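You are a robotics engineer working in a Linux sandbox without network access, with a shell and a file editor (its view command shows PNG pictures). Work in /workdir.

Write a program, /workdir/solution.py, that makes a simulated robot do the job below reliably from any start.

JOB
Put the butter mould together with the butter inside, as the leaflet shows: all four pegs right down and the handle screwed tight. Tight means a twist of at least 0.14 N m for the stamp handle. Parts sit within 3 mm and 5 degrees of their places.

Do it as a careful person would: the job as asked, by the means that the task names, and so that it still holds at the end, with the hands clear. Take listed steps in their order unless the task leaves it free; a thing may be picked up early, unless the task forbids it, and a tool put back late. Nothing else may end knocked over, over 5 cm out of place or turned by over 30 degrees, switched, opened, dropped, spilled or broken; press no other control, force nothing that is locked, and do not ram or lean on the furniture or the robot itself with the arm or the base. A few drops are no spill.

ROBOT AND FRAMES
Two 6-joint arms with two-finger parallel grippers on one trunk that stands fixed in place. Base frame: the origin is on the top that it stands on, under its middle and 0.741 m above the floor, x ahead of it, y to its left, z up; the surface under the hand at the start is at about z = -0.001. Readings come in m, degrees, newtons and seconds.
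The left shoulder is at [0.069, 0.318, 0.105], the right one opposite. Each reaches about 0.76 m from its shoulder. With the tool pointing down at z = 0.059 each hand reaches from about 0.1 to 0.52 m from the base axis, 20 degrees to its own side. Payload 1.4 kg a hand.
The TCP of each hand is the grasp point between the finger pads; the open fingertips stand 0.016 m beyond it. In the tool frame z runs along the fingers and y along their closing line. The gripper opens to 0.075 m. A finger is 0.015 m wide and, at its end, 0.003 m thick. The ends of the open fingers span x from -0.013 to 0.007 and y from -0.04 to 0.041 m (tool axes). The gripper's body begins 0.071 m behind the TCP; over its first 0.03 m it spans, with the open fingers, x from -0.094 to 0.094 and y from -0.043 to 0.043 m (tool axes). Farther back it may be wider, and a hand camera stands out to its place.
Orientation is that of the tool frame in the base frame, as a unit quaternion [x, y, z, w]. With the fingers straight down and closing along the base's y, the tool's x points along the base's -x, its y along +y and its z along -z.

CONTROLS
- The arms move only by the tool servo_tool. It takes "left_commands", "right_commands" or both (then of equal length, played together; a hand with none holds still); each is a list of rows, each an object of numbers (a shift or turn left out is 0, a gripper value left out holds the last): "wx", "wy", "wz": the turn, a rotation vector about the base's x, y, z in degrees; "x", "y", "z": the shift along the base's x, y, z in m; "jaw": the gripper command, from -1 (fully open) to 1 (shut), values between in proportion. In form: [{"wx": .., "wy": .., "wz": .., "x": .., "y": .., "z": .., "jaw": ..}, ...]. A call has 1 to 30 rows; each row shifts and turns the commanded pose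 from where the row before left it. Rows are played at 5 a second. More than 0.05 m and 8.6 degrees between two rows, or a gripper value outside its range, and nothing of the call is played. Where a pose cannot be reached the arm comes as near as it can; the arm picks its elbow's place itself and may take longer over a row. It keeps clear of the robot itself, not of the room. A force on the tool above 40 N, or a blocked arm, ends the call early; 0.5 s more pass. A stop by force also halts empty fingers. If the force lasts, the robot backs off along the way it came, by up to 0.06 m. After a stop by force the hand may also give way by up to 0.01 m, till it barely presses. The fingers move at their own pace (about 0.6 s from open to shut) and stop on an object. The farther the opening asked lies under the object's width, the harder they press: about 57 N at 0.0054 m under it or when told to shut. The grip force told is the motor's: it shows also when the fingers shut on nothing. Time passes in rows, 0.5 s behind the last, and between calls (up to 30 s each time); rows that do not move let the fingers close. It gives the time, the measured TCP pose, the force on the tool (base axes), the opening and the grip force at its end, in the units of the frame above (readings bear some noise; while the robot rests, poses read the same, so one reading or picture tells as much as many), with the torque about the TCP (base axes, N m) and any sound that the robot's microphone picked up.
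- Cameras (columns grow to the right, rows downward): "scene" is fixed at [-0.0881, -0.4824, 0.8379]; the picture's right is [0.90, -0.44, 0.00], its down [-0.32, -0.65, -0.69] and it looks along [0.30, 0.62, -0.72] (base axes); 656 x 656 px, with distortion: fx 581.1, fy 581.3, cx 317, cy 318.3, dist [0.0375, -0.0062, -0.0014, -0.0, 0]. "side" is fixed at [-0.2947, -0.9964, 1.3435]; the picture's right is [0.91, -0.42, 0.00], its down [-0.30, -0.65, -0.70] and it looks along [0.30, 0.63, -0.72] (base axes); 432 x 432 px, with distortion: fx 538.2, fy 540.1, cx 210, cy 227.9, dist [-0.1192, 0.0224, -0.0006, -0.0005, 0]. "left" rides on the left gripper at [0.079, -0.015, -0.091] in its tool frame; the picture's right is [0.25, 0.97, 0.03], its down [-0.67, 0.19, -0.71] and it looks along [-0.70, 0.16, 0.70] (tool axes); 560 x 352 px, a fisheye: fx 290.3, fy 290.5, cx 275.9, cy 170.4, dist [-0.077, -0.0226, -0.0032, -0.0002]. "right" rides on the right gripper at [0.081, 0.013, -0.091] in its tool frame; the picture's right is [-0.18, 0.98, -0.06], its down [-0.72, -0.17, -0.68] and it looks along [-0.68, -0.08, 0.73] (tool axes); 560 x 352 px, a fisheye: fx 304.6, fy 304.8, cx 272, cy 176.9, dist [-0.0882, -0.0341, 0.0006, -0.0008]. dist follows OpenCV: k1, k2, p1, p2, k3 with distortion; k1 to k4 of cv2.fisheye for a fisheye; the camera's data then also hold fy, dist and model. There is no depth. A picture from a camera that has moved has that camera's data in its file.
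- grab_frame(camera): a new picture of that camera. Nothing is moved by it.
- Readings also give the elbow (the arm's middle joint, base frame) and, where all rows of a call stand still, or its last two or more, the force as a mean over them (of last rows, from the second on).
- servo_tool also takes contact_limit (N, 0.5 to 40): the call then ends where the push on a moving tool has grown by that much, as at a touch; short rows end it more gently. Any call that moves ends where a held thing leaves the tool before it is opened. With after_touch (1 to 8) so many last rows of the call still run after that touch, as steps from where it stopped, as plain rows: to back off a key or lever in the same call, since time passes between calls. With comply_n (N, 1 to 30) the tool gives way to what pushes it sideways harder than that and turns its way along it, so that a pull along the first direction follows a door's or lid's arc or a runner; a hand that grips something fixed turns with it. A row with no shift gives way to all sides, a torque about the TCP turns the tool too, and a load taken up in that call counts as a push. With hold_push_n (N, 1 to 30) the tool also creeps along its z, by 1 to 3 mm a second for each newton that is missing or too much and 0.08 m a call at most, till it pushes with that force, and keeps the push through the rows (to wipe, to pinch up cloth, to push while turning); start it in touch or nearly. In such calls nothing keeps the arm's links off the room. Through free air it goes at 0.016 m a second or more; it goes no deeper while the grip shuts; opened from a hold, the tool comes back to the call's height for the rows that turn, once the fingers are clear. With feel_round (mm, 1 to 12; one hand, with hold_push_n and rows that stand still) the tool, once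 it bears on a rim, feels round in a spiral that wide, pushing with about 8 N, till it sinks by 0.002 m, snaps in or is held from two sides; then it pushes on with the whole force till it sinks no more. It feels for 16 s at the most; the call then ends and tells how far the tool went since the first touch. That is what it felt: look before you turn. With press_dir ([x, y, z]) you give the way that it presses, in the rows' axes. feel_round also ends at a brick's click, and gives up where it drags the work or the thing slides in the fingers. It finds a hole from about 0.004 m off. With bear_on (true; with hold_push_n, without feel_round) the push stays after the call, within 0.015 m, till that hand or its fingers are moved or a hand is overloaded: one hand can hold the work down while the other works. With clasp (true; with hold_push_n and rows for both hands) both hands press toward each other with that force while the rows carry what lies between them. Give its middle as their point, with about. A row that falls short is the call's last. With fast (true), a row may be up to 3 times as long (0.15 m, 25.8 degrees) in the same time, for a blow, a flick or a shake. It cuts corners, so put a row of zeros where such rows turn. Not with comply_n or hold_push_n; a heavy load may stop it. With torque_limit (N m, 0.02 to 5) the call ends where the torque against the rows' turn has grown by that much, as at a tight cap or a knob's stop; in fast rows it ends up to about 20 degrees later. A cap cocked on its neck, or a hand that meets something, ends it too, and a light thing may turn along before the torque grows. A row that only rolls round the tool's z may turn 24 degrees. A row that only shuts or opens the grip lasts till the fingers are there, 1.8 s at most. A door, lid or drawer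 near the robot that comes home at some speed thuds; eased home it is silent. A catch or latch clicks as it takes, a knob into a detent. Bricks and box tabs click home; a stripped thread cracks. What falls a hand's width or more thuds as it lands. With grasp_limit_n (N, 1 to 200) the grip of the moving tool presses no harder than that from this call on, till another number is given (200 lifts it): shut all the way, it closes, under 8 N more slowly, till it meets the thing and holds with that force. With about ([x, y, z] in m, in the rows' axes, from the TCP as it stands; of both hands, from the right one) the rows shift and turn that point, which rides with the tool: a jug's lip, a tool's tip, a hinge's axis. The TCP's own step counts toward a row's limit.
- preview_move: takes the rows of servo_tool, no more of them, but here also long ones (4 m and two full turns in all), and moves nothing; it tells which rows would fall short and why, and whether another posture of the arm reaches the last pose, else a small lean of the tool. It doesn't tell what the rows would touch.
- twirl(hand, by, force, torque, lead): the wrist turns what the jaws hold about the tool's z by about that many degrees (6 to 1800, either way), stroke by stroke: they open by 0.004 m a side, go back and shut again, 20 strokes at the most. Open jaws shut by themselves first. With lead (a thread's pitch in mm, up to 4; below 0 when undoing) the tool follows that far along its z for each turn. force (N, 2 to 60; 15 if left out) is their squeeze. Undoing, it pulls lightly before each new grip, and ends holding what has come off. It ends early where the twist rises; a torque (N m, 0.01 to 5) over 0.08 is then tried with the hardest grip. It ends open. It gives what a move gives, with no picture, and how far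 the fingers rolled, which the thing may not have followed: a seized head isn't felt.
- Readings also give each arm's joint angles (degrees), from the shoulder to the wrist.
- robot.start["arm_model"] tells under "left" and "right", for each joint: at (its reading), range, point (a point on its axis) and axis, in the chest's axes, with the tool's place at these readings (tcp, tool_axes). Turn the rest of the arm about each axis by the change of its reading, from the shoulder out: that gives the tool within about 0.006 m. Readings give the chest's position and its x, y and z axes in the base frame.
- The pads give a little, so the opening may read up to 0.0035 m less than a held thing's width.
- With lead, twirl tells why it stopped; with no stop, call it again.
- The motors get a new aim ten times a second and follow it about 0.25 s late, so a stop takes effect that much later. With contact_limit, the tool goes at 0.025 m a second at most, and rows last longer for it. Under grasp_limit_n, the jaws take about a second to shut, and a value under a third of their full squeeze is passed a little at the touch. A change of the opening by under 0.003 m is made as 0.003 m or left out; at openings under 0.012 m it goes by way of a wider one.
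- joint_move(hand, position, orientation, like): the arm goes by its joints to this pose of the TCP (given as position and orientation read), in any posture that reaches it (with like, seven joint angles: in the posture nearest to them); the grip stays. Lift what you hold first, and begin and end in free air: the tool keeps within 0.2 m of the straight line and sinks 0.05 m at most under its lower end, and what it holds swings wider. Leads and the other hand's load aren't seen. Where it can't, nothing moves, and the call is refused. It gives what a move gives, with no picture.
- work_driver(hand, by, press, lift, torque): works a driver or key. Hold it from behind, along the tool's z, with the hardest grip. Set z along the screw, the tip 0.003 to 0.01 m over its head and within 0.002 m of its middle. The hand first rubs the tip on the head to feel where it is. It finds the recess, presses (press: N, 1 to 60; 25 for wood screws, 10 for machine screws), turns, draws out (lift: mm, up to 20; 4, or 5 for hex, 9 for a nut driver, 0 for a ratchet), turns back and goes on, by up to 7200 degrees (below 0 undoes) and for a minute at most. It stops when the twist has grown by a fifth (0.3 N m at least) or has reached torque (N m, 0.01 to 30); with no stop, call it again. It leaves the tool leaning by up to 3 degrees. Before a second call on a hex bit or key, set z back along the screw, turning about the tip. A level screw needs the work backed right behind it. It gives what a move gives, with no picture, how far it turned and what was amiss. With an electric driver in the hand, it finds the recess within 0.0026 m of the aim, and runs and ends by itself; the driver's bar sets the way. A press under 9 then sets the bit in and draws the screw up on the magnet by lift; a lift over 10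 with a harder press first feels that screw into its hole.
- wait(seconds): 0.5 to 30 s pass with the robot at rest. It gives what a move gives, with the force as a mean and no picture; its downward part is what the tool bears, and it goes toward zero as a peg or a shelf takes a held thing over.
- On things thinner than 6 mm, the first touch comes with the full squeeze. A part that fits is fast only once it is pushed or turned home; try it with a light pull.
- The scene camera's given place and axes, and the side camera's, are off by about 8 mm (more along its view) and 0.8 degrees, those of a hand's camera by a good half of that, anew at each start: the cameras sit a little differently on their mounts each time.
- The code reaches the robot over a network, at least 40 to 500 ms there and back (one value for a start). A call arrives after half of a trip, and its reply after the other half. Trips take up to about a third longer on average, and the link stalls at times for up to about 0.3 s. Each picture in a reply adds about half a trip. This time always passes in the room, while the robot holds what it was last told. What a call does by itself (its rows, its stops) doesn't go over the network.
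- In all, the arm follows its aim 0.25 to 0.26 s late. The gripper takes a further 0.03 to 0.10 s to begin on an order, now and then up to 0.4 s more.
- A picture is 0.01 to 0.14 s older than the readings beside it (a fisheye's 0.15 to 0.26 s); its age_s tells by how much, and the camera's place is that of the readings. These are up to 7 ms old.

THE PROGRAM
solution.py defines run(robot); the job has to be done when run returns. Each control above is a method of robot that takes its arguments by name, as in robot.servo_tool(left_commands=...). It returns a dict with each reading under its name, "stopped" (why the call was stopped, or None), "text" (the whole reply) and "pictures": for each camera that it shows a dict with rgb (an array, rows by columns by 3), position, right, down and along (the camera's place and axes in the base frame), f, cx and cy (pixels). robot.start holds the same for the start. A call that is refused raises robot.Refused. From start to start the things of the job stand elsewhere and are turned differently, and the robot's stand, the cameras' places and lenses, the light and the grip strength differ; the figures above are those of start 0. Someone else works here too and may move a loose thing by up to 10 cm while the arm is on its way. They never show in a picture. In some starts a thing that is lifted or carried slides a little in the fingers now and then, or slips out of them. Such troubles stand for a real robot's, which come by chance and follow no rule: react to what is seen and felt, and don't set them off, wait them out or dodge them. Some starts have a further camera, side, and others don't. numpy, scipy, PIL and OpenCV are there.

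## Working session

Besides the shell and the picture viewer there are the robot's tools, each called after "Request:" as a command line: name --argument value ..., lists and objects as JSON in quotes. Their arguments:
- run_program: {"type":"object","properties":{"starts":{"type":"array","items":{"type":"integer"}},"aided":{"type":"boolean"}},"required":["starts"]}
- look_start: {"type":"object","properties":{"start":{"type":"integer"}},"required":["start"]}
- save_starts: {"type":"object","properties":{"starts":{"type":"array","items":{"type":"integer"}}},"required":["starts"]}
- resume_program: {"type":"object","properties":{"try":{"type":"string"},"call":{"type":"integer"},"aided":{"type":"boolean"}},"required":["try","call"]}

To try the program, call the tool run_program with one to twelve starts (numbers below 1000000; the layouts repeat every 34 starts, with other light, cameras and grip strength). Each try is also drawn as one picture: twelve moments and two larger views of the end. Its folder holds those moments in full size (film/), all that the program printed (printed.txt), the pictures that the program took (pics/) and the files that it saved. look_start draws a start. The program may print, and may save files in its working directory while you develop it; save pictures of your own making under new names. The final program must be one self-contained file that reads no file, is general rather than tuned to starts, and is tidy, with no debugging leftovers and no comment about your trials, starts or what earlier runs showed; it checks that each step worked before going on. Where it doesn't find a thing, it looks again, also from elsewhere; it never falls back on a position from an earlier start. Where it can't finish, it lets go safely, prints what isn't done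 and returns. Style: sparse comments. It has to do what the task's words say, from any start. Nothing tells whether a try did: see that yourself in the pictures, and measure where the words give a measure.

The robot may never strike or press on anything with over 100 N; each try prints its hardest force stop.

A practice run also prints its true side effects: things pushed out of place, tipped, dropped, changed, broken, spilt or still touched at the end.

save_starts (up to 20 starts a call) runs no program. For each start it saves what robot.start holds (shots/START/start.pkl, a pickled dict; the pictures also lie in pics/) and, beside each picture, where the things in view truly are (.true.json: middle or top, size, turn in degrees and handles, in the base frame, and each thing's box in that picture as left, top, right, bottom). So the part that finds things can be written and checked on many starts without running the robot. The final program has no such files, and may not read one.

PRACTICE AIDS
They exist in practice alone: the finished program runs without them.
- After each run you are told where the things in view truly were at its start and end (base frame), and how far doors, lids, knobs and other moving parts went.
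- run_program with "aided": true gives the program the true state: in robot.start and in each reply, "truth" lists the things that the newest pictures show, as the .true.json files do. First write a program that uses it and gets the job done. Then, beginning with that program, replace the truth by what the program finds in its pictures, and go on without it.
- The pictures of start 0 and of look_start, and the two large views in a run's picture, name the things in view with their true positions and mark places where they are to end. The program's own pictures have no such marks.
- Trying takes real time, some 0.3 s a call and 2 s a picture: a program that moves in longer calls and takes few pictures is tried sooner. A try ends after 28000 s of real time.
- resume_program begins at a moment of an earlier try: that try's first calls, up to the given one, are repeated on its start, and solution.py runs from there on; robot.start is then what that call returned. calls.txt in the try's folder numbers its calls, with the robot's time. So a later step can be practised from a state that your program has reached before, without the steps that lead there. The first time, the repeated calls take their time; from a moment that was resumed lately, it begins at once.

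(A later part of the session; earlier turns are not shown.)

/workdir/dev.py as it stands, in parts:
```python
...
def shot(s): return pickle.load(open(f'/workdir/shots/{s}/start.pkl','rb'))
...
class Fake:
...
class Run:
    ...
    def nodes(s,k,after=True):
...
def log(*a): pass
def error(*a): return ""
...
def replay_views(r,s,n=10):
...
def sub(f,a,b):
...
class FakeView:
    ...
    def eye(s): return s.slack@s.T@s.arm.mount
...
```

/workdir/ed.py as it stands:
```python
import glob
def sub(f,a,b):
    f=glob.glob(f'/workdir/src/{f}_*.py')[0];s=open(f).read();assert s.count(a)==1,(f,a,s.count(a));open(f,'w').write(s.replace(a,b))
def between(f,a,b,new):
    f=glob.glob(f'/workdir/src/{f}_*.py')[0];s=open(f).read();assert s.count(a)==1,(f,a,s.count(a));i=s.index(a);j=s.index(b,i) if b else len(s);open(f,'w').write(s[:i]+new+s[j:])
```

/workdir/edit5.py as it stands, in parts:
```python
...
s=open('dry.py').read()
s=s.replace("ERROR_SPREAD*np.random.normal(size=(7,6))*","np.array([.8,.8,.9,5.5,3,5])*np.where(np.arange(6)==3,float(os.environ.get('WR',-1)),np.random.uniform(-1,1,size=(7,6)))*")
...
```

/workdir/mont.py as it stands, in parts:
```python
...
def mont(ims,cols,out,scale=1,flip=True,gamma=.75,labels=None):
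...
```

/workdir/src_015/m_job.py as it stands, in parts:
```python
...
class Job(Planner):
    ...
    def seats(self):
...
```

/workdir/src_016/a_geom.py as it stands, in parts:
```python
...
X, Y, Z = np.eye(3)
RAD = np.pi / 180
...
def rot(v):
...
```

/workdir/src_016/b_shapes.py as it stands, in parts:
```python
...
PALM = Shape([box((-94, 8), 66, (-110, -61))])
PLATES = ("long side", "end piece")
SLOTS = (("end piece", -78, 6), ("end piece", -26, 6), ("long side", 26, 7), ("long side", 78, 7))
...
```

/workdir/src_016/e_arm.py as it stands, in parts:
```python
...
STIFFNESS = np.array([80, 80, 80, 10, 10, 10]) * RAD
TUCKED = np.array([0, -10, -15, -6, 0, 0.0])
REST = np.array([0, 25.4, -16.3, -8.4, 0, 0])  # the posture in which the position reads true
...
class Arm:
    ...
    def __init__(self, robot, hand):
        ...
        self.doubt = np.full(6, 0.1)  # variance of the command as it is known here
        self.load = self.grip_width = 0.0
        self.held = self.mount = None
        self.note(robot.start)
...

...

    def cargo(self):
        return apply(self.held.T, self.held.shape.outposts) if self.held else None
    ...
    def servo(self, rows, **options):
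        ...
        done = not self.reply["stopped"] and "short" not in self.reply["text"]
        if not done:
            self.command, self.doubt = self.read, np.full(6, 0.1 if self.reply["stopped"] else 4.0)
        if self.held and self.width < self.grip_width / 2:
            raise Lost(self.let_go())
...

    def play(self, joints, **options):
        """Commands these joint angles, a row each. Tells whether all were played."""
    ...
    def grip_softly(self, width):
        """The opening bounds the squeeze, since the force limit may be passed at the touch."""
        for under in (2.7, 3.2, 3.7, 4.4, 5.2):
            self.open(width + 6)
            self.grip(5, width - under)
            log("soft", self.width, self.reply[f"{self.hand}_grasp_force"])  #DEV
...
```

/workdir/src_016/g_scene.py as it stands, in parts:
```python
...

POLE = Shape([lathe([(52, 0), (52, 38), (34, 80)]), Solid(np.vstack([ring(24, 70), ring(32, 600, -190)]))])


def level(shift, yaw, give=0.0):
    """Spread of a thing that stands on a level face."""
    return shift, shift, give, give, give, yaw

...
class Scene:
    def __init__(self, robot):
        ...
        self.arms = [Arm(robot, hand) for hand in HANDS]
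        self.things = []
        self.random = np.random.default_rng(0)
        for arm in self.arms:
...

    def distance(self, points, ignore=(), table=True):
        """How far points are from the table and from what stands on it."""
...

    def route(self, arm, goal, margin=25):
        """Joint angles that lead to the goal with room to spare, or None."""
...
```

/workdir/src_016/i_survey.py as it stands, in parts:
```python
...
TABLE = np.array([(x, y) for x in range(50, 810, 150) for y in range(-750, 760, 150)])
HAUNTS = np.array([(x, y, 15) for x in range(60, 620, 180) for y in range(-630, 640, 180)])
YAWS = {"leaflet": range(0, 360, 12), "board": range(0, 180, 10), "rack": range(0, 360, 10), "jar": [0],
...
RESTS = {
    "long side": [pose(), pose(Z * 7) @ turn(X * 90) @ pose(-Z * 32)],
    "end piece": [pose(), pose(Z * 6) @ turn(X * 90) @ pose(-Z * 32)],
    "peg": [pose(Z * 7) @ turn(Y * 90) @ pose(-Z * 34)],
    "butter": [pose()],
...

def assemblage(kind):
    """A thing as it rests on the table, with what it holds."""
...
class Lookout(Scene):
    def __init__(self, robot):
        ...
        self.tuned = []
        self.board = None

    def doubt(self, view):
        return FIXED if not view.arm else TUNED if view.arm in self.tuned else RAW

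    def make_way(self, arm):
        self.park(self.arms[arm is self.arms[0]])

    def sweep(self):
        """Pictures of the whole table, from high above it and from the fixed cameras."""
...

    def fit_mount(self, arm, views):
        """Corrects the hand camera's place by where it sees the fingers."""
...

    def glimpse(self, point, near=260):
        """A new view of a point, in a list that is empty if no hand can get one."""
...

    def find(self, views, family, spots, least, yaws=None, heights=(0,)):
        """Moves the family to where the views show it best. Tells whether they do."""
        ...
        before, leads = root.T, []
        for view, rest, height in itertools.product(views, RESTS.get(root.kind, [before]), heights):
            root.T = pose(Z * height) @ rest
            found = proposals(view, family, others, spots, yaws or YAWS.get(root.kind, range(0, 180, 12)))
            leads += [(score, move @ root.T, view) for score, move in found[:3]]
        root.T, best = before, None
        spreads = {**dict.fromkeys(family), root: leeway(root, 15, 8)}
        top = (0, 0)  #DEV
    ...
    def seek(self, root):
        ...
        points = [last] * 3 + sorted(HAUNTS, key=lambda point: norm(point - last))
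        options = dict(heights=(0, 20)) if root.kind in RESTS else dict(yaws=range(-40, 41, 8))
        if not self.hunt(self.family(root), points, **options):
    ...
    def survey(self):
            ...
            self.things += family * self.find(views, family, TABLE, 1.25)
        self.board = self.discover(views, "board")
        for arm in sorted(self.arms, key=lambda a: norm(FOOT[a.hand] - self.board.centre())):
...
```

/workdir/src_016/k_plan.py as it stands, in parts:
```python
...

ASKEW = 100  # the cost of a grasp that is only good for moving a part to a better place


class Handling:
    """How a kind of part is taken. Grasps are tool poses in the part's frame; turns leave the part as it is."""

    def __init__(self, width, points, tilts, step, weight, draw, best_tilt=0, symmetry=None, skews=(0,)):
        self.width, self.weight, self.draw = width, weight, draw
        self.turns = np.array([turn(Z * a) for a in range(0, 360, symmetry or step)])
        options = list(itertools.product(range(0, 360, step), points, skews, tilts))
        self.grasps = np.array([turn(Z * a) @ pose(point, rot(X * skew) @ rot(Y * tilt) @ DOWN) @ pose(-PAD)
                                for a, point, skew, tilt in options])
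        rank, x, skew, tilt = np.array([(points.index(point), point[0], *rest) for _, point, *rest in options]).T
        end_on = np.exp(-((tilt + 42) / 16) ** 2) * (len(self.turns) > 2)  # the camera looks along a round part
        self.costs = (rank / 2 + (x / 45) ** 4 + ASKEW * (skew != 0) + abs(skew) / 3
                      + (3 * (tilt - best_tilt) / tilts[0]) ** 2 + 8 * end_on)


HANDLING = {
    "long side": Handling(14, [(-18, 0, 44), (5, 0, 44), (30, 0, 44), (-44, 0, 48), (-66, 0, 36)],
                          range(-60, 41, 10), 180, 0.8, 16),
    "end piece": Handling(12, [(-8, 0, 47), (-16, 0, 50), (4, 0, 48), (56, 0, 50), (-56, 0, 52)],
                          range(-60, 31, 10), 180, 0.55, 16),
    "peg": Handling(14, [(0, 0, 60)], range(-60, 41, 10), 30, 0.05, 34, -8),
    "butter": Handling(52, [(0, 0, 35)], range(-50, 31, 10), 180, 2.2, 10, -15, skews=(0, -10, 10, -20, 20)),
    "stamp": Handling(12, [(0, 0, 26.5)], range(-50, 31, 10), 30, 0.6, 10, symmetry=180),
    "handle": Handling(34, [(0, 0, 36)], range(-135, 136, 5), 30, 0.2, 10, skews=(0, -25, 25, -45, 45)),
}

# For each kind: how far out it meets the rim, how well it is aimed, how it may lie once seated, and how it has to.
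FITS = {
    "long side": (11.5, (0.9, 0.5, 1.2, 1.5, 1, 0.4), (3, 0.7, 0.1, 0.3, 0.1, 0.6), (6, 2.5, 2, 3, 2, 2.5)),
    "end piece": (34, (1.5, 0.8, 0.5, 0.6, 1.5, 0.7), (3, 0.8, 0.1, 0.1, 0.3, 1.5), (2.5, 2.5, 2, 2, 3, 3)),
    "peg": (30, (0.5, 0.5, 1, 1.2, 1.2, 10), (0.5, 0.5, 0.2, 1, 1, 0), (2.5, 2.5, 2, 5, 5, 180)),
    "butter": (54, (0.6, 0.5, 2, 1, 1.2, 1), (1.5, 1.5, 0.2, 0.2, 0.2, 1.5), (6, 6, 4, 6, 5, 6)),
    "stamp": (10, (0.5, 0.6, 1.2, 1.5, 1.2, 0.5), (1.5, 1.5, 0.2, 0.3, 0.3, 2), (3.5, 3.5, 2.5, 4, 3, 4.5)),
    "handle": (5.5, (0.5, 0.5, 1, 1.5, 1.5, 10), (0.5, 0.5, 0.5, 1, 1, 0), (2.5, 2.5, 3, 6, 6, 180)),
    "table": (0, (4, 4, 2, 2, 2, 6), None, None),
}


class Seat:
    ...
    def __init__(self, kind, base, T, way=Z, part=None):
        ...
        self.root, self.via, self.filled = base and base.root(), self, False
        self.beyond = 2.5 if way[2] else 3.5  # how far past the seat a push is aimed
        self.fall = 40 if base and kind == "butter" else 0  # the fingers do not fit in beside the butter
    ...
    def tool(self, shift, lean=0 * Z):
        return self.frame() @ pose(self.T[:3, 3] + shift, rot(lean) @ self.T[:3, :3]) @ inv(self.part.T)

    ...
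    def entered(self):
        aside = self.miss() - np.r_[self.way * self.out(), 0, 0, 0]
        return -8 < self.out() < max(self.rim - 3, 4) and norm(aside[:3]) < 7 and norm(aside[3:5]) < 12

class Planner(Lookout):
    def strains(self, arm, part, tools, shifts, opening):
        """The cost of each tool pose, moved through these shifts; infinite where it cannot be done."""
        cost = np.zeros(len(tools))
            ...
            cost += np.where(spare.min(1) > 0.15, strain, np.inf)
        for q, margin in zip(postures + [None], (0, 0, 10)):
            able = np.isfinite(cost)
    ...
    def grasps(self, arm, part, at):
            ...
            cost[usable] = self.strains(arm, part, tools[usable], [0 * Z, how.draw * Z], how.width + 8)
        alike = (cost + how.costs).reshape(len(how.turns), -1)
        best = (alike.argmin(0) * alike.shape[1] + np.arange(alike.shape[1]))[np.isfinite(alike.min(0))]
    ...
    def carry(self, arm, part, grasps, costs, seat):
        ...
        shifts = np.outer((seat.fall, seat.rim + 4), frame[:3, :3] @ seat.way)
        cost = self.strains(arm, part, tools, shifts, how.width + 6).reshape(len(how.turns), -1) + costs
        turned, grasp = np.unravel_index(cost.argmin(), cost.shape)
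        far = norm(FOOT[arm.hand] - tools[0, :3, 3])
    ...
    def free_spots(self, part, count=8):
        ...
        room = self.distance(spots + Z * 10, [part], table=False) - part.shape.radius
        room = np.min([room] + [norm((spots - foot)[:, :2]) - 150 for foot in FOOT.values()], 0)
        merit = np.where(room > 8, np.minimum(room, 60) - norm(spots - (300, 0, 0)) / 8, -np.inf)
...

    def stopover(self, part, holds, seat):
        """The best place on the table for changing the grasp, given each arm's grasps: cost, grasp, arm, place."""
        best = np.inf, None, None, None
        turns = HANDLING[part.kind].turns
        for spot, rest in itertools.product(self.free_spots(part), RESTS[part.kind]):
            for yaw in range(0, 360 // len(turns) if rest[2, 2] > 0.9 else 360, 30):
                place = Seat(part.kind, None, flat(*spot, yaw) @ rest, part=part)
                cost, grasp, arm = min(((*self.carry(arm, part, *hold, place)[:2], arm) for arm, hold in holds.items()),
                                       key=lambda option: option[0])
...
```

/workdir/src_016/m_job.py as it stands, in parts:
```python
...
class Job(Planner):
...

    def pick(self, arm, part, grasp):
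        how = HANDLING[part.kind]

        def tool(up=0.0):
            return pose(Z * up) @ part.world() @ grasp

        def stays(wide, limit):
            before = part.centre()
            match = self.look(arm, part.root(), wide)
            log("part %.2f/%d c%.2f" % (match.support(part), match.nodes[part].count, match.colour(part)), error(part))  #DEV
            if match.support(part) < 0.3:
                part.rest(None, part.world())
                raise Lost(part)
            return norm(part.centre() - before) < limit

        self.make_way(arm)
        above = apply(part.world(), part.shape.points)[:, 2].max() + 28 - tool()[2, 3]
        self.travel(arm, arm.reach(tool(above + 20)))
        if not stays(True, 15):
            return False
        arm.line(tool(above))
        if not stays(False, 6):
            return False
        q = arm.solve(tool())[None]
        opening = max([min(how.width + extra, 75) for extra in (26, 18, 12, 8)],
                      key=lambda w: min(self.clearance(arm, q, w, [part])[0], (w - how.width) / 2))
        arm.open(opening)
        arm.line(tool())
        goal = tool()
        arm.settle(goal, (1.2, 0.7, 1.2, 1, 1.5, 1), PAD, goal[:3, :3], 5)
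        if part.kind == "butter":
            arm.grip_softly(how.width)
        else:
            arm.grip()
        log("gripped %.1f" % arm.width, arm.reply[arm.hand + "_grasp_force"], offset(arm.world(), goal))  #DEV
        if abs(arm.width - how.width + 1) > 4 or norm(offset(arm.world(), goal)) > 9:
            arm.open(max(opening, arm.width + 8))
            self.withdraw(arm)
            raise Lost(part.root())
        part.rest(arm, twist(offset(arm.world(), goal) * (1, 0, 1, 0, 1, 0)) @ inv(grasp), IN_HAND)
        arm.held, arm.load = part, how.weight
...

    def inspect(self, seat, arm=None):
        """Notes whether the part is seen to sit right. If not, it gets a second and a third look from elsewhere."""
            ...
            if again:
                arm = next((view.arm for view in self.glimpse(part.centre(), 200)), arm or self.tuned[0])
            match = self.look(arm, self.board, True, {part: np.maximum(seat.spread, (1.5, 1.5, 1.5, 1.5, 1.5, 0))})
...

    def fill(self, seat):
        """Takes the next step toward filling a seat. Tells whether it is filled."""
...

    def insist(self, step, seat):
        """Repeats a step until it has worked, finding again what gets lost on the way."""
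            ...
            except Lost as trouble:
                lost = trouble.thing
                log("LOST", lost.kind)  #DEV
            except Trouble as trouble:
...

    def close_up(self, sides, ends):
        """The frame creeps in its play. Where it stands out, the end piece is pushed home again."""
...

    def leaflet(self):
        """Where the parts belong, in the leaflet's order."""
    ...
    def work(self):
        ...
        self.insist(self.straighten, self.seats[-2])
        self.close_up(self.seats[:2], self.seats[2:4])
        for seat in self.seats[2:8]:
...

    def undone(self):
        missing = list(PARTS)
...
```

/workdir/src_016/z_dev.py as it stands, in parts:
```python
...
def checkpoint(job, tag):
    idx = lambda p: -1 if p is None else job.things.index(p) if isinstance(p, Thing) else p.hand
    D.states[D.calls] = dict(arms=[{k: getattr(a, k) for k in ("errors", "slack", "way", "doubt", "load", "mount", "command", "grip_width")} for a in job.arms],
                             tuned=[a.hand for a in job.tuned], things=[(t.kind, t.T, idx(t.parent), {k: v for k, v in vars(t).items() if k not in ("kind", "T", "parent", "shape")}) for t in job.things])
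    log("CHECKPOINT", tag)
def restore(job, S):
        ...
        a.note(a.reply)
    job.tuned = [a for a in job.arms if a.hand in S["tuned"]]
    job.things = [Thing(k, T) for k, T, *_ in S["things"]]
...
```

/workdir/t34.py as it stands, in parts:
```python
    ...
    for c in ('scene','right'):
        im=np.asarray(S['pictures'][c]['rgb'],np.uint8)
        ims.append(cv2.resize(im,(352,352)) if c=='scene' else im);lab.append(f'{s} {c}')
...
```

View /workdir/pics/m.png

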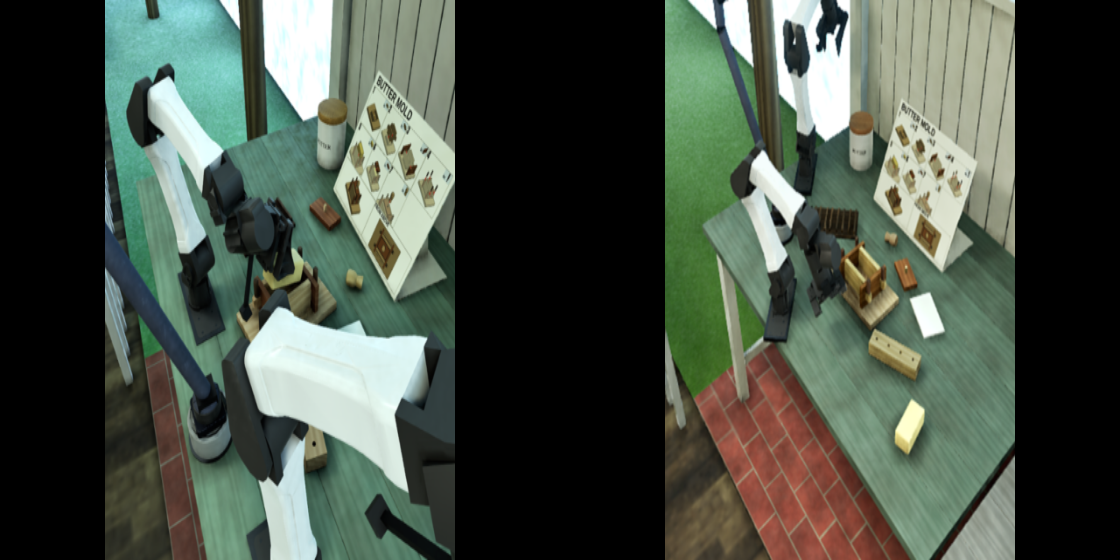

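```bash
cd /workdir && cat > edit7.py <<'EOF'
from ed import *
# ---- stand and self-clearance
between('g','''POLE = Shape''','''def level''','''''')
sub('g','''table

def level''','''table

def level''')
sub('b','''PLATES = (''','''STAND = Shape([lathe([(52, 0), (52, 38), (34, 80)]), Solid(np.vstack([ring(28, 70), ring(36, 600, -190)]))]
              + [Solid(pat(48, 122, 48, 47).points + (60, s * 300, -19)) for s in SIGNS])
PLATES = (''')
sub('e','''        self.load = self.grip_width = 0.0
''','''        self.shy = 5.0  # how far it keeps from the robot's body
        self.load = self.grip_width = 0.0
''')
sub('e','''    def cargo(self):''','''    def own_room(self, centres, radii):
        """How far the arm's balls are from the stand and from its own links."""
        hand = slice(0, -len(LINK_BALLS))
        links = norm(centres[:, hand, None] - centres[:, None, -5:]) - radii[hand, None] - radii[-5:]
        return np.minimum(links.min((1, 2)), (STAND.distance(centres[:, :-2]) - radii[:-2]).min(1)) - self.shy

    def cargo(self):''')
between('e','''        if not done:
            self.command, self.doubt''','''        if self.held and self.width''','''        if "robot's body" in self.reply["text"]:
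            self.shy += np.clip(self.own_room(*self.balls(self.q[None], self.width))[0] + 4, 0, 20)
        if not done:
            self.command, self.doubt = self.read, np.full(6, 0.1 if self.reply["stopped"] else 4.0)
            if not self.reply["stopped"]:
                self.reset()
''')
sub('e','''    def play(self''','''    def reset(self):
        """A row that fell short leaves the command unknown. A move by the joints sets it anew."""
        with contextlib.suppress(self.robot.Refused):
            place = {name: self.reply[f"{self.hand}_{name}"] for name in ("position", "orientation")}
            self.note(self.robot.joint_move(hand=self.hand, **place))
            self.doubt = np.full(6, 0.3)

    def play(self''')
sub('e','''TUCKED = np.array([0, -10, -15, -6, 0, 0.0])''','''TUCKED = np.array([0, -14, -14, -8, 0, 0.0])''')
between('g','''    def distance(self, points, ignore''','''    def route(''','''    def other(self, arm):
        return self.arms[arm is self.arms[0]]

    def inland(self, points):
        """How far points are from where a wall may stand."""
        return -(points[..., :2] @ self.walls[:, :2].T + self.walls[:, 2]).max(-1, initial=-130)

    def distance(self, points, ignore=(), table=True):
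        """How far points are from the walls, from the table and from the things."""
        result = np.minimum(points[..., 2] + 130 * (not table), self.inland(points))
        for thing in self.things:
            if thing not in ignore:
                shape, local = thing.shape, apply(inv(thing.world()), points)
                near = norm(local - local.clip(shape.points.min(0), shape.points.max(0))) < result
                result[near] = np.minimum(result[near], shape.gap(local[near]))
        return result

    def clearance(self, arm, q, width, ignore=(), load=None, beside=None):
        """The least room round the arm and round points that it carries. The other arm is as it is, or as beside."""
        (centres, radii), other, ignore = arm.balls(q, width), self.other(arm), [*ignore, arm.held]
        far, far_radii = other.balls((other.q if beside is None else beside)[None], other.width)
        rooms = [(self.distance(centres[:, :-2], ignore) - radii[:-2]).min(1), 2 * arm.own_room(centres, radii),
                 (norm(centres[:, :, None] - far) - radii[:, None] - far_radii).min((1, 2)) - 8]
        if load is not None:
            points = np.array([apply(T, load) for T in arm.place(q)])
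            own = norm(points[:, :, None] - centres[:, None, -5:]) - radii[-5:]
            rooms += [self.distance(points, ignore).min(1), STAND.distance(points).min(1) + 10, own.min((1, 2))]
        return np.min(rooms, 0)

''')
sub('g','''        self.things = []
''','''        self.things, self.walls = [], np.zeros((0, 3))
''')
# ---- survey
sub('i','''        self.park(self.arms[arm is self.arms[0]])''','''        if not self.other(arm).held:
            self.park(self.other(arm))''')
between('i','''    def sweep(self):''','''    def fit_mount''','''    def note_table(self, view):
        """Widens the known part of the table by what a view shows. Beyond it there may be a wall."""
        share, inside = view.picture.sample(paint_shares(view)["table"].astype(np.float32), apply(inv(view.eye()), GROUND))
        seen = inside & (share > 0.7) & (unit(view.eye()[:3, 3] - GROUND)[..., 2] > 0.3)
        self.ground = np.vstack([self.ground, GROUND[cv2.erode(seen.astype(np.uint8), np.ones((3, 3))) > 0, :2]])
        self.walls = ConvexHull(self.ground).equations
        return view

    def sweep(self):
        """Pictures of the whole table, from high above it and from the fixed cameras."""
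        def roomy(q):
            return self.clearance(arm, q[None], 75)[0] > 10

        views = []
        for camera, data in self.robot.start["pictures"].items():
            self.note_table(View(data, self.arms, next((a for a in self.arms if a.hand == camera), None)))
        for arm in self.arms:
            arm.parking = TUCKED + arm.q * (1, 0, 0, 0, 0, 1)
            arm.follow([arm.parking])
            self.note_table(self.view(arm.hand))
        for arm in self.arms:
            for swing, width in ((-65, 75), (-25, 8), (15, 75), (55, 30)):
                postures = TUCKED + arm.outward * np.array([(swing - less, 0, 0, 0, 30, -90) for less in (0, 15, 30)])
                for q in list(filter(roomy, postures))[:1]:
                    arm.open(width)
                    self.travel(arm, q)
                    views.append(self.note_table(self.view(arm.hand)))
            arm.open()
            arm.parking = next(filter(roomy, TUCKED + np.outer(range(65, -11, -15), np.eye(6)[0]) * arm.outward), arm.parking)
            log("parking", arm.parking, len(views))  #DEV
            self.park(arm)
        return views + [self.note_table(self.view(camera)) for camera in self.robot.start["pictures"] if camera not in HANDS]

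''')
sub('i','''        self.board = None
''','''        self.board = None
        balls = [arm.balls(arm.q[None], arm.width) for arm in self.arms]
        self.ground = np.vstack([ring(r + 20, 0, count=8) + c for centres, radii in balls for c, r in zip(centres[0], radii)])[:, :2]
''')
sub('i','''HAUNTS = ''','''GROUND = np.mgrid[-200:900:12, -900:900:12, 0:1].T[0]
HAUNTS = ''')
sub('i','''        self.board = self.discover(views, "board")''','''        behind = next((t.T[:2, 1] for t in self.things if t.kind == "leaflet"), X[:2])  # the leaflet has its back to the wall
        self.walls = self.walls[self.walls[:, :2] @ behind > 0.7]
        self.board = self.discover(views, "board")''')
between('i','''    def glimpse(self''','''    def find(''','''    def face(self, point, near):
        """Turns a hand's camera on a point from a new place. Gives the arm, or None."""
        for arm in sorted(self.tuned or self.arms, key=lambda a: (not a.held, norm(FOOT[a.hand] - point))):
            self.make_way(arm)
            if not arm.held and arm.width < 70:
                arm.open()
            for q in sorted(self.viewpoints(arm, point, near, 12), key=lambda q: abs(norm(q - arm.q) - 40)):
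                if self.route(arm, q, 40) is not None:
                    self.travel(arm, q, 40)
                    return arm
        return None

    def glimpse(self, point, near):
        arm = self.face(point, near)
        return [self.view(arm.hand)] if arm else []

''')
sub('i','''yaws=None, heights=(0,)):''','''yaws=None, rests=None):''')
between('i','''        for view, rest, height in''','''            found = prop''','''        for view, root.T in itertools.product(views, rests or RESTS.get(root.kind, [before])):
''')
sub('i','''root: leeway(root, 15, 8)}''','''root: level(15, 8, 10) if rests else leeway(root, 15, 8)}''')
sub('i','''dict(heights=(0, 20)) if''','''dict(rests=fallen(root.kind)) if''')
between('i','''    "long side": [pose(), pose''','''    "peg": [pose''','''    "long side": [pose()],
    "end piece": [pose()],
''')
sub('i','''def assemblage(kind):''','''def fallen(kind):
    """The poses in which a part may have come to lie or lean, on the table or on something low."""
    poses = [turn(X * lean) for lean in (0, -30, 30, -62, 62, 90)] if kind in PLATES else RESTS[kind]
    return [pose(Z * (height - apply(T, SHAPES[kind].points)[:, 2].min())) @ T for T in poses for height in (0, 21)]


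def assemblage(kind):''')
# ---- planner
between('k','''ASKEW = 100''','''# For each kind''','''ASKEW = 100  # the cost of a grasp that is only good for moving a part to a better place


def holds(points, tilts, skews=(0,), cost=0):
    """Grasps at points of a part, the better points first, tilted about the closing line and skewed across it."""
    return [(point, skew, tilt, cost + rank / 2 + (point[0] / 45) ** 4 + abs(skew) / 3)
            for rank, point in enumerate(points) for skew in skews for tilt in tilts]


class Handling:
    """How a kind of part is taken. Grasps are tool poses in the part's frame; turns leave the part as it is."""

    def __init__(self, size, weight, draw, options, step=180, symmetry=None, tilt=(0, 20), flip=None):
        self.size, self.weight, self.draw, self.symmetry = size, weight, draw, symmetry or step
        flips = [pose()] + ([pose(Z * flip, rot(X * 180))] if flip else [])
        self.turns = np.array([F @ turn(Z * a) for F in flips for a in range(0, 360, self.symmetry)])
        grasps, costs = [], []
        for F, a, (point, skew, lean, cost) in itertools.product(flips, range(0, 360, step), options):
            end_on = np.exp(-((lean + 42) / 16) ** 2) * (self.symmetry < 180)  # the camera looks along a round part
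            grasps.append(F @ turn(Z * a) @ pose(point, rot(X * skew) @ rot(Y * lean) @ DOWN) @ pose(-PAD))
            costs.append(cost + ((lean - tilt[0]) / tilt[1]) ** 2 + 8 * end_on)
        self.grasps, self.costs = np.array(grasps), np.array(costs)

    def width(self, grasp):
        """The opening at which the fingers hold the part."""
        return np.round(self.size[0] * norm(grasp[..., :2, 1]) + self.size[1] * abs(grasp[..., 2, 1]))


EDGEWISE = (holds([(x, -4.5, 32) for x in (35, 10, 47, -25)], (0, 15, 30), [90], ASKEW)
            + holds([(x, -7, 32) for x in (35, 10, 47, -25)], (0, -20, -40), [90], ASKEW + 2))
HANDLING = {
    "long side": Handling((14, 64), 0.8, 16, holds([(-18, 0, 44), (5, 0, 44), (30, 0, 44), (-44, 0, 48), (-66, 0, 36)],
                                                   range(-60, 41, 10)) + EDGEWISE, flip=64),
    "end piece": Handling((12, 64), 0.55, 16, holds([(-8, 0, 47), (-16, 0, 50), (4, 0, 48), (56, 0, 50), (-56, 0, 52)],
                                                    range(-60, 31, 10)) + EDGEWISE, flip=64),
    "peg": Handling((14, 0), 0.05, 34, holds([(0, 0, 60)], range(-60, 41, 10)) + holds([(6.3, 0, 57)], (50, 60), cost=3)
                    + holds([(-2.5, 0, 55)], (-50, -60, -68), cost=3) + holds([(4, 0, 50)], (90, 110, 130), cost=ASKEW)
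                    + holds([(-4, 0, 50)], [-90], cost=ASKEW) + holds([(-6.3, 0, 50)], (-110, -130), cost=ASKEW), 30, tilt=(-8, 20)),
    "butter": Handling((52, 28), 2.2, 10, holds([(0, 0, 35)], range(-50, 31, 10))
                       + holds([(0, 0, 27)], range(-50, 31, 10), (-10, 10, -20, 20), ASKEW), tilt=(-10, 9)),
    "stamp": Handling((12, 0), 0.6, 10, holds([(0, 0, 26.5)], range(-50, 31, 10)), 30, 180, (0, 17)),
    "handle": Handling((34, 11), 0.2, 10, holds([(0, 0, 36)], range(-135, 136, 5))
                       + holds([(0, 0, 36)], range(-135, 136, 5), (-25, 25, -45, 45), ASKEW), 30, tilt=(0, 45)),
}

''')
sub('k','''        self.beyond = ''','''        self.bias = np.zeros(3)  # what touch has shown the pictures to be off by
        self.beyond = ''')
sub('k','''pose(self.T[:3, 3] + shift, rot''','''pose(self.T[:3, 3] + self.bias + shift, rot''')
between('k','''        return -8 < self.out()''','''        """The cost of each''','''        twisted = HANDLING[self.kind].symmetry == 180 and abs(aside[5]) > 20
        return -8 < self.out() < max(self.rim - 3, 4) and norm(aside[:3]) < 7 and norm(aside[3:5]) < 12 and not twisted

    def snagged(self):
        """The butter tips in the fingers where an end of it meets the rim. The aim then shifts away from that end."""
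        tipped = np.sign(self.miss()[4]) if self.fall and abs(self.miss()[4]) > 6 else 0
        self.bias[0] = np.clip(self.bias[0] + 1.8 * tipped, -3.6, 3.6)
        return tipped != 0


def upward(tool):
    """The steepest way along the pads."""
    return unit(Z - tool[..., :3, 1] * tool[..., 2:3, 1])


def lifted(tool, by):
    tool = tool.copy()
    tool[..., :3, 3] += by * upward(tool)
    return tool


class Planner(Lookout):
    def strains(self, arm, part, tools, shifts, opening, beside=None):
''')
between('k','''        for q, margin in zip(postures''','''        alike = (cost''','''        beside = self.other(arm).parking if beside is None else beside
        for q, margin in zip(postures + [None], (0, 0, 10)):
            able = np.isfinite(cost)
            if able.any():
                q = q[able] if not margin else arm.reach(lifted(tools[able], 60))
                room = self.clearance(arm, q, opening, [part], beside=beside) - margin
                cramped = (1 - arm.own_room(*arm.balls(q, opening)) / 25).clip(0) ** 2 * 8
                cost[able] += np.where(room > 0, (1 - room / 6).clip(0) ** 2 * 4 + cramped, np.inf)
        return cost / len(shifts)

    def grasps(self, arm, part, at, beside=None):
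        """The different grasps by which an arm can take a part from a pose, and their costs."""
        how = HANDLING[part.kind]
        tools, openings = at @ how.grasps, how.width(how.grasps) + 8
        usable = (abs(tools[:, 2, 1]) < (0.72 if part.kind in PLATES else 0.35)) & (tools[:, 2, 2] < -0.3)
        cost = np.full(len(tools), np.inf)
        for opening in np.unique(openings[usable]):
            chosen = usable & (openings == opening)
            cost[chosen] = self.strains(arm, part, tools[chosen], [0 * Z, how.draw * Z], opening, beside)
''')
sub('k','''        cost = self.strains(arm, part, tools, shifts, how.width + 6).reshape(len(how.turns), -1) + costs
''','''        cost = self.strains(arm, part, tools, shifts, how.size[0] + 6).reshape(len(how.turns), -1)
        cost = cost + (costs if seat.base else 0.3 * costs) + np.where(edgewise(grasps), np.inf, 0)
''')
sub('k','''def upward(tool):''','''def edgewise(grasp):
    return abs(grasp[..., 2, 1]) > 0.9


def upward(tool):''')
sub('k','''        room = np.min([room] + [norm((spots - foot)[:, :2]) - 150 for foot in FOOT.values()], 0)''','''        room = np.min([room] + [norm((spots - foot)[:, :2]) - 170 for foot in (Z, *FOOT.values())], 0)''')
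sub('k','''    def stopover(self, part, holds, seat):''','''    def stopover(self, part, choices, seat):''')
sub('k','''        turns = HANDLING[part.kind].turns
''','')
sub('k','''360 // len(turns) if rest''','''HANDLING[part.kind].symmetry if rest''')
sub('k','''in holds.items()''','''in choices.items()''')
open('src/k_plan.py','a').write('''
    def meeting(self, giver, seat):
        """The best posture in which to hold out a part to the other hand, and that hand's grasp."""
        part, taker, best = giver.held, self.other(giver), (np.inf, None, None)
        places = np.array([flat(x, y, 210, yaw) @ turn(X * lean) @ pose(-part.shape.centre) for x, y, yaw, lean in
                           itertools.product((230, 330), (-90, 0, 90), range(0, 360, 30), (0, -35, 35, 180, -145, 145))])
        postures = giver.solve(places @ inv(part.T))
        able = np.flatnonzero(giver.spare(postures).min(1) > 8)
        for k in able[self.clearance(giver, postures[able], 75, load=giver.cargo(), beside=taker.parking) > 35]:
            grasps, costs = self.grasps(taker, part, places[k], postures[k])
            costs = costs + (postures[k, 4] / 45) ** 2
            if costs.min(initial=ASKEW) < min(best[0], ASKEW):
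                onward = self.carry(taker, part, grasps, costs, seat)[:2], (costs.min() + 25, grasps[costs.argmin()])
                best = min([best] + [(*option, postures[k]) for option in onward], key=lambda option: option[0])
        if taker not in self.tuned or best[1] is None:
            raise Trouble(f"the {part.kind} cannot be set upright")
        return best[2], best[1]
''')
EOF
python3 edit7.py && cat > edit8.py <<'EOF'
from ed import *
between('m','''    def pick(self''','''    def inspect(''','''    def pick(self, arm, part, grasp):
        """Grips a part. Tells whether it did, which it does not where the part has moved."""
        width = HANDLING[part.kind].width(grasp)

        def tool(up=0.0):
            return lifted(part.world() @ grasp, up)

        def stays(wide, limit):
            before = part.centre()
            match = self.look(arm, part.root(), wide)
            log("part %.2f/%d c%.2f" % (match.support(part), match.nodes[part].count, match.colour(part)), error(part))  #DEV
            if match.support(part) < 0.3:
                part.rest(None, part.world())
                raise Lost(part)
            return norm(part.centre() - before) < limit

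        self.make_way(arm)
        above = ((apply(part.world(), part.shape.points) - tool()[:3, 3]) @ upward(tool())).max() + 28
        self.travel(arm, arm.reach(tool(above + 20)))
        if not stays(True, 15):
            return False
        arm.line(tool(above))
        if not stays(False, 6):
            return False
        goal = tool()
        opening = max([min(width + extra, 75) for extra in (26, 18, 12, 8)],
                      key=lambda w: min(self.clearance(arm, arm.solve(goal)[None], w, [part])[0], (w - width) / 2))
        arm.open(opening)
        if arm.line(goal):
            arm.settle(goal, (1.2, 0.7, 1.2, 1, 1.5, 1), PAD, goal[:3, :3], 5)
        if norm(offset(arm.world(), goal)) > 9:
            self.withdraw(arm)
            raise Lost(part.root())
        if part.kind == "butter":
            arm.grip_softly(HANDLING["butter"].size[0])
        else:
            arm.grip()
        log("gripped %.1f" % arm.width, arm.reply[arm.hand + "_grasp_force"], offset(arm.world(), goal))  #DEV
        if not min(width, 52) - 5 < arm.width < width + 3:
            arm.open(max(opening, arm.width + 8))
            self.withdraw(arm)
            raise Lost(part.root())
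        part.rest(arm, twist(offset(arm.world(), goal) * (1, 0, 1, 0, 1, 0)) @ inv(grasp), IN_HAND)
        arm.held, arm.grasp, arm.load = part, grasp, HANDLING[part.kind].weight
        return True

    @staticmethod
    def withdraw(arm):
        arm.line(lifted(arm.world(), 42), 5)
        arm.open()

    def fetch(self, seat):
        """Takes up a part for a seat, by a grasp that brings it there or to a stopover."""
        parts = [seat.part] if seat.part else [t for t in self.things if t.kind == seat.kind and t.root() is not self.board]
        cost, grasp, arm, part = min(((*self.direct(p, p.world(), seat), p) for p in parts), key=lambda option: option[0])
        place, seated = seat, seat.part and seat.entered()
        if cost > 10 or seated:
            choices = {a: self.grasps(a, part, part.world()) for a in self.tuned}
            other = (np.inf,) if seated else self.stopover(part, choices, seat)
            if other[0] < 1.5 * cost - (6 if seat.fall else 14):
                cost, grasp, arm, place = other
            elif seated or not np.isfinite(cost):
                options = [(c, g, a) for a in choices for g, c in zip(*choices[a]) if seated or edgewise(g)]
                if not options:
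                    raise Trouble(f"no hand can take the {seat.kind}")
                cost, grasp, arm = min(options, key=lambda option: option[0])
        log("PLAN", part.kind, arm.hand, "tilt %.0f cost %.1f" % (np.arctan2(-grasp[2, 0], -grasp[2, 2]) / RAD, cost), "direct" if place is seat else place.T[:3, 3])  #DEV
        if self.pick(arm, part, grasp):
            seat.part, seat.via = part, place
            if not seated:
                arm.line(pose(Z * (HANDLING[part.kind].draw + 15)) @ arm.world(), 4, False)

    def hand_over(self, giver, seat):
        """A plate that was picked up by its edges is held out, and the other hand takes it by its faces."""
        posture, grasp = self.meeting(giver, seat)
        log("MEET", posture, inv(giver.held.T)[:3, 3], grasp[:3, 3])  #DEV
        self.make_way(giver)
        self.travel(giver, posture)
        giver.step(np.zeros(6))
        self.look(giver, None)
        if self.pick(self.other(giver), giver.held, grasp):
            giver.held, giver.load = None, 0.0
            giver.open()
            giver.line(giver.world() @ pose(-Z * 45))
            self.park(giver)

    def feel_board(self, arm, seat):
        """Sets the held part down on the board for a moment, since the pictures tell its height too roughly."""
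        for _ in range(2):
            arm.step(arm.dip(seat.part.T[:3, 3], max(seat.miss()[2] + 3.5, 1)))
        arm.step(np.zeros(6))
        self.look(arm, seat.root)
        lowest = apply(seat.part.world(), seat.part.shape.points)[:, 2].min() - seat.T[2, 3]
        seat.bias[2] = np.clip(lowest, -1.5, 3.5) + 1
        log("felt", lowest.round(1), seat.miss(), error(seat.part, seat))  #DEV

    def enter(self, arm, seat):
        """Brings the held part a little way into its seat."""
        part, way = seat.part, seat.way
        hover = seat.tool(way * (seat.rim + 7))
        top = max([apply(t.world(), t.shape.points)[:, 2].max() for t in self.family(seat.root)], default=0)
        self.make_way(arm)
        self.travel(arm, arm.reach(pose(Z * max(top + 20 - apply(hover, arm.cargo())[:, 2].min(), 20)) @ hover))
        self.look(arm, seat.root, True)
        if norm(offset(hover, seat.tool(way * (seat.rim + 7)))[:3]) > 5:
            return False
        arm.line(seat.tool(way * (seat.rim + 7) + 3 * (1 - way[2]) * Z))
        if not seat.base:
            return True
        if way[2]:
            self.look(arm, seat.root)
        else:
            self.feel_board(arm, seat)
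        sight = (part.world() - arm.world() @ arm.mount)[:3, 3] @ seat.frame()[:3, :3]
        across, dips, drift = unit(np.cross(way, sight)), part.kind not in PLATES, np.zeros(3)
        for trial in TRIES @ (np.cross(across, way), across) * (0.4 if seat.fall else 1):
            trial[2] = max(trial[2], -0.4)
            for last in (False, True):
                tip, start = part.T[:3, 3], seat.tool(way * (seat.rim + 3) + trial)
                if dips:
                    start = arm.place(arm.solve(seat.tool(way * (seat.rim - 0.5) + trial - drift)) + arm.dip(tip, -3.5))
                arm.settle(start, np.multiply(seat.aim, 1 if last else 2), tip, seat.frame()[:3, :3], 8 if last else 3)
                if not last:
                    self.look(arm, seat.root)
                log("settled", seat.miss(), "" if last else error(part, seat))  #DEV
            for _ in range(2):
                if dips:
                    arm.step(arm.dip(tip, seat.out() - seat.rim + (10 if seat.fall else 6)))
                else:
                    arm.push(seat.tool(way * (seat.rim - 6) + trial), 12, 1 if way[2] else 4)
                if seat.entered() or seat.out() > seat.rim - 1:
                    break
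            strayed = seat.miss()[:3] - way * seat.out() - trial - seat.bias
            drift = (drift + 0.5 * strayed * (abs(strayed) > 0.5)).clip(-1.5, 1.5)
            self.look(arm, seat.root)
            log("pecked", seat.miss(), strayed, arm.reply[arm.hand + "_force"], error(part, seat))  #DEV
            snagged = seat.snagged()
            if seat.entered() and not snagged:
                return True
            arm.line(seat.tool(way * (seat.rim + 5 + 8 * snagged)), 3, False)
            if snagged:
                return False
        raise Trouble(f"the {part.kind} does not go into its place")

    def put(self, arm, seat):
        """Takes the held part to its seat and lets go."""
        part, way = seat.part, seat.way
        opening = max(HANDLING[part.kind].size[0], arm.width) + 9
        if not (seat.base and seat.entered()) and not self.enter(arm, seat):
            return
        if seat.fall:
            heights = np.arange(22, seat.fall + 6, 2)
            room = self.clearance(arm, arm.solve(np.array([seat.tool(Z * h) for h in heights])), opening)
            part.rest(arm, part.T, IN_HAND * (0.08, 0.08, 0.08, 0.08, 1, 0.08))  # the walls hide too much of it
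            if not self.hover(arm, seat, heights[np.minimum(room, 3).argmax()]):
                part.rest(arm, part.T, 2 * IN_HAND)
                arm.line(seat.tool(Z * (seat.rim + 13)), 3, False)
                return
        elif way[2]:
            outward = X * np.sign(seat.T[0, 3])
            for pull in (0, 1.5, 3):
                arm.push(seat.tool(outward * pull - seat.beyond * way), 9, 1)
                log("pushed", seat.miss())  #DEV
                if seat.out() < 2.5 or part.kind != "peg":
                    break
                arm.line(seat.tool(outward * (pull + 1.5) + Z * (seat.out() + 2)), 3, False)
        else:
            arm.push(seat.tool(-0.2 * Z - seat.beyond * way, 0.8 * np.cross(Z, way)), 8, 4)
            log("pushed", seat.miss())  #DEV
        self.release(arm, seat, opening)

    def hover(self, arm, seat, height):
        """Centres the held part over its seat. Tells whether it hangs free."""
        arm.line(seat.tool(Z * height), 3, False)
        for _ in range(4):
            self.look(arm, seat.root, not seat.fall)
            log("hover", seat.miss(), error(seat.part, seat))  #DEV
            if seat.snagged():
                return False
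            before = arm.q
            arm.settle(seat.tool(Z * height), seat.aim, apply(seat.part.T, 15 * Z), seat.frame()[:3, :3], 5)
            if abs(arm.q - before).max() < 0.5:
                break
        log("hovered", seat.miss())  #DEV
        return True

    def release(self, arm, seat, opening):
        part, way = seat.part, seat.way
        arm.step(np.zeros(6))
        out = seat.out()
        shift = (seat.miss()[:3] - way * out) * (1, 1, 0) + way * out * (out > 1.5 and not seat.fall)
        arm.let_go()
        part.rest(seat.base, seat.T, seat.spread)
        part.T = pose(shift) @ seat.T
        arm.open(opening)
        self.withdraw(arm)
        if seat.base:
            self.inspect(seat, arm)

''')
sub('m','''next((view.arm for view in self.glimpse(part.centre(), 200)), arm or self.tuned[0])''','''self.face(part.centre(), 200) or arm or self.tuned[0]''')
between('m','''    def fill(self''','''    def insist(''','''    def deliver(self, arm, seat):
        """Takes the held part to where it is bound, or to a place on the table if its grasp does not allow that."""
        def turned(place):
            return place and self.carry(arm, part, inv(part.T)[None], np.zeros(1), place)[2]

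        part = arm.held
        for T in (part.T, inv(arm.grasp)):
            if turned(seat.via) is None:
                part.rest(arm, T, part.spread if T is part.T else IN_HAND / 100)
                seat.via = self.stopover(part, {arm: (inv(T)[None], np.zeros(1))}, seat)[3]
        if not seat.via:
            raise Trouble(f"the {part.kind} cannot be put anywhere")
        part.rest(arm, part.T @ inv(turned(seat.via)), part.spread)
        self.put(arm, seat.via)

    def fill(self, seat):
        """Takes the next step toward filling a seat. Tells whether it is filled."""
        arm = next((a for a in self.arms if a.held), None)
        checkpoint(self, "held" if arm else seat.kind)  #DEV
        if not arm:
            if not seat.filled:
                self.fetch(seat)
        elif seat.entered():
            self.put(arm, seat)
        elif edgewise(arm.grasp):
            self.hand_over(arm, seat)
        else:
            self.deliver(arm, seat)
        return seat.filled

''')
sub('m','''                lost = trouble.thing
''','''                lost = None if isinstance(trouble.thing.parent, Arm) else trouble.thing
''')
sub('m','''log("LOST", lost.kind)''','''log("LOST", trouble.thing.kind)''')
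between('m','''    def close_up(''','''    def leaflet(''','''    def review(self):
        """How far each part is off its place, by three views of the mould."""
        misses = []
        for _ in range(3):
            arm = self.face(self.board.centre() + Z * 45, 215) or self.tuned[0]
            self.look(arm, self.board, True, {s.part: (0.5, 0.5, 2, 1, 1, 0) for s in self.seats if s.kind == "peg"})
            misses.append([seat.miss() for seat in self.seats])
            log("CREEP", np.array(misses[-1])[:4, 0], *[error(s.part, s)[5:].split("]")[0].split()[:2] for s in self.seats[:4]])  #DEV
        return np.median(misses, 0)

    def close_up(self, end):
        """The frame creeps in its play. Where it stands out, the end piece is pushed home again."""
        misses = self.review()
        for k in (2, 3, 2):
            end = self.seats[k]
            if max(misses[[0, 1, k], :3] @ end.way) > 1.9:
                end.filled, end.beyond, end.bias = False, 1.5, 0.6 * Z
                with contextlib.suppress(Trouble):
                    self.insist(self.fill, end)
                misses = self.review()
        for seat, miss in zip(self.seats[:8], misses):
            seat.filled = norm(miss[:3]) < 3 and norm(miss[3:5]) < 5
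        return True

''')
between('m','''        self.close_up(self''','''    def undone''','''        self.insist(self.close_up, self.seats[2])

    def stand_back(self):
        """Sets down what is still held and takes the hands clear."""
        for arm in sorted(self.arms, key=lambda a: not a.held):
            with contextlib.suppress(Trouble, self.robot.Refused):
                if arm.held and not any(seat.part is arm.held and seat.entered() for seat in self.seats):
                    self.set_aside(arm)
            with contextlib.suppress(Trouble, self.robot.Refused):
                if arm.held:
                    arm.let_go()
                if arm.width < 70:
                    arm.open(arm.width + 9)
                    self.withdraw(arm)
                self.park(arm)

    def set_aside(self, arm):
        """Lowers the held part, as it hangs, on to a free spot of the table."""
        for spot in self.free_spots(arm.held):
            tool = flat(*spot, heading(spot - FOOT[arm.hand]) - arm.q[0]) @ pose(R=arm.world()[:3, :3])
            tool[2, 3] = 1 - apply(tool, arm.cargo())[:, 2].min()
            if np.isfinite(self.strains(arm, arm.held, tool[None], [0 * Z, 20 * Z], arm.width + 9)[0]):
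                self.travel(arm, arm.reach(pose(Z * 40) @ tool))
                arm.line(tool)
                return

''')
sub('e','''        self.held = self.mount = None''','''        self.held = self.grasp = self.mount = None''')
sub('e','''        for under in (2.7, 3.2, 3.7, 4.4, 5.2):
            self.open(width + 6)
''','''        wide = min(self.width, width + 12)
        for under in (2.7, 3.2, 3.7, 4.4, 5.2):
            self.open(wide)
''')
sub('z','''"command", "grip_width")''','''"command", "grip_width", "grasp", "shy", "parking")''')
sub('z','''tuned=[a.hand for a in job.tuned],''','''tuned=[a.hand for a in job.tuned], walls=job.walls,''')
sub('z','''    job.tuned = [a''','''    job.walls = S["walls"]
    job.tuned = [a''')
EOF
python3 edit8.py; python3 build.py; cat > t39.py <<'EOF'
from dev import *
np.set_printoptions(precision=0)
ims=[];lab=[]
for name in sys.argv[1:]:
    r=Run(name);s=int(name.split('start')[1]);sc0=Lookout(Fake(shot(s)))
    for c,d in sc0.robot.start['pictures'].items(): sc0.note_table(View(d,sc0.arms,next((a for a in sc0.arms if a.hand==c),None)))
    sc,views=replay_views(r,s,min(9,len(r.pics)));sc.ground,sc.walls=sc0.ground,sc0.walls;o=[]
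    def room(a,q): C,R=a.balls(q[None],75);return int((sc.inland(C[0,:-2])-R[:-2]).min())
    for i in range(8):
        a=sc.arms[i//4];o.append(room(a,TUCKED+a.outward*np.array([(-65,-25,15,55)[i%4],0,0,0,30,-90])))
        if len(views)>8: sc.note_table(views[i])
        if i%4==3: o.append([room(a,TUCKED+a.outward*np.array([w,0,0,0,0,0])) for w in (65,35,5)])
    print(s,*o)
    im=np.zeros((180,180,3),np.uint8)
    for x,y in sc.ground: cv2.circle(im,(int(90-y/10),int(130-x/10)),0,(0,200,0))
    for f in FOOT.values(): cv2.circle(im,(int(90-f[1]/10),int(130-f[0]/10)),30,(255,0,0))
    ims.append(im);lab.append(s)
mont(ims,7,'pics/m.png',1,flip=False,labels=lab)
EOF
python3 t39.py $(for s in 1 6 16 17 18 20 22 24 26 29 30 33; do echo 016_start$s; done) $(for s in 0 3 4 5 10 13 14 15; do echo 015_start$s; done) 014_start27
```

```text
2151 lines
1 -24 -27 -11 -122 [-25, 14, -4] 2 0 17 -92 [-63, 31, 11]
6 78 78 78 78 [78, 78, 78] 61 43 5 -114 [-84, -5, 43]
16 78 78 78 78 [78, 78, 78] 78 78 78 78 [78, 78, 78]
17 76 65 75 27 [78, 78, 71] 78 78 78 6 [37, 78, 78]
18 78 67 61 76 [78, 71, 65] 3 -13 -14 -116 [-87, -22, 4]
20 33 13 13 32 [45, 27, 17] 78 59 55 71 [78, 61, 54]
22 78 78 78 78 [78, 78, 78] 78 78 78 78 [78, 78, 78]
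24 31 10 7 24 [41, 24, 17] 26 7 6 -31 [-2, 13, 4]
26 78 78 78 78 [78, 78, 78] 39 22 24 36 [55, 36, 24]
29 78 78 78 12 [72, 78, 78] -13 -12 7 -116 [-83, 21, 0]
30 78 78 78 78 [78, 78, 78] 78 78 78 78 [78, 78, 78]Traceback (most recent call last):
  File "/workdir/t39.py", line 7, in <module>
    sc,views=replay_views(r,s,min(9,len(r.pics)));sc.ground,sc.walls=sc0.ground,sc0.walls;o=[]
             ~~~~~~~~~~~~^^^^^^^^^^^^^^^^^^^^^^^^
  File "/workdir/dev.py", line 141, in replay_views
    for a,(read,way,w,q) in zip(sc.arms,d['arms']): a.read,a.way,a.width=read,way,w;a.motors=a.angles(read)
                                        ~^^^^^^^^
KeyError: 'arms'
```

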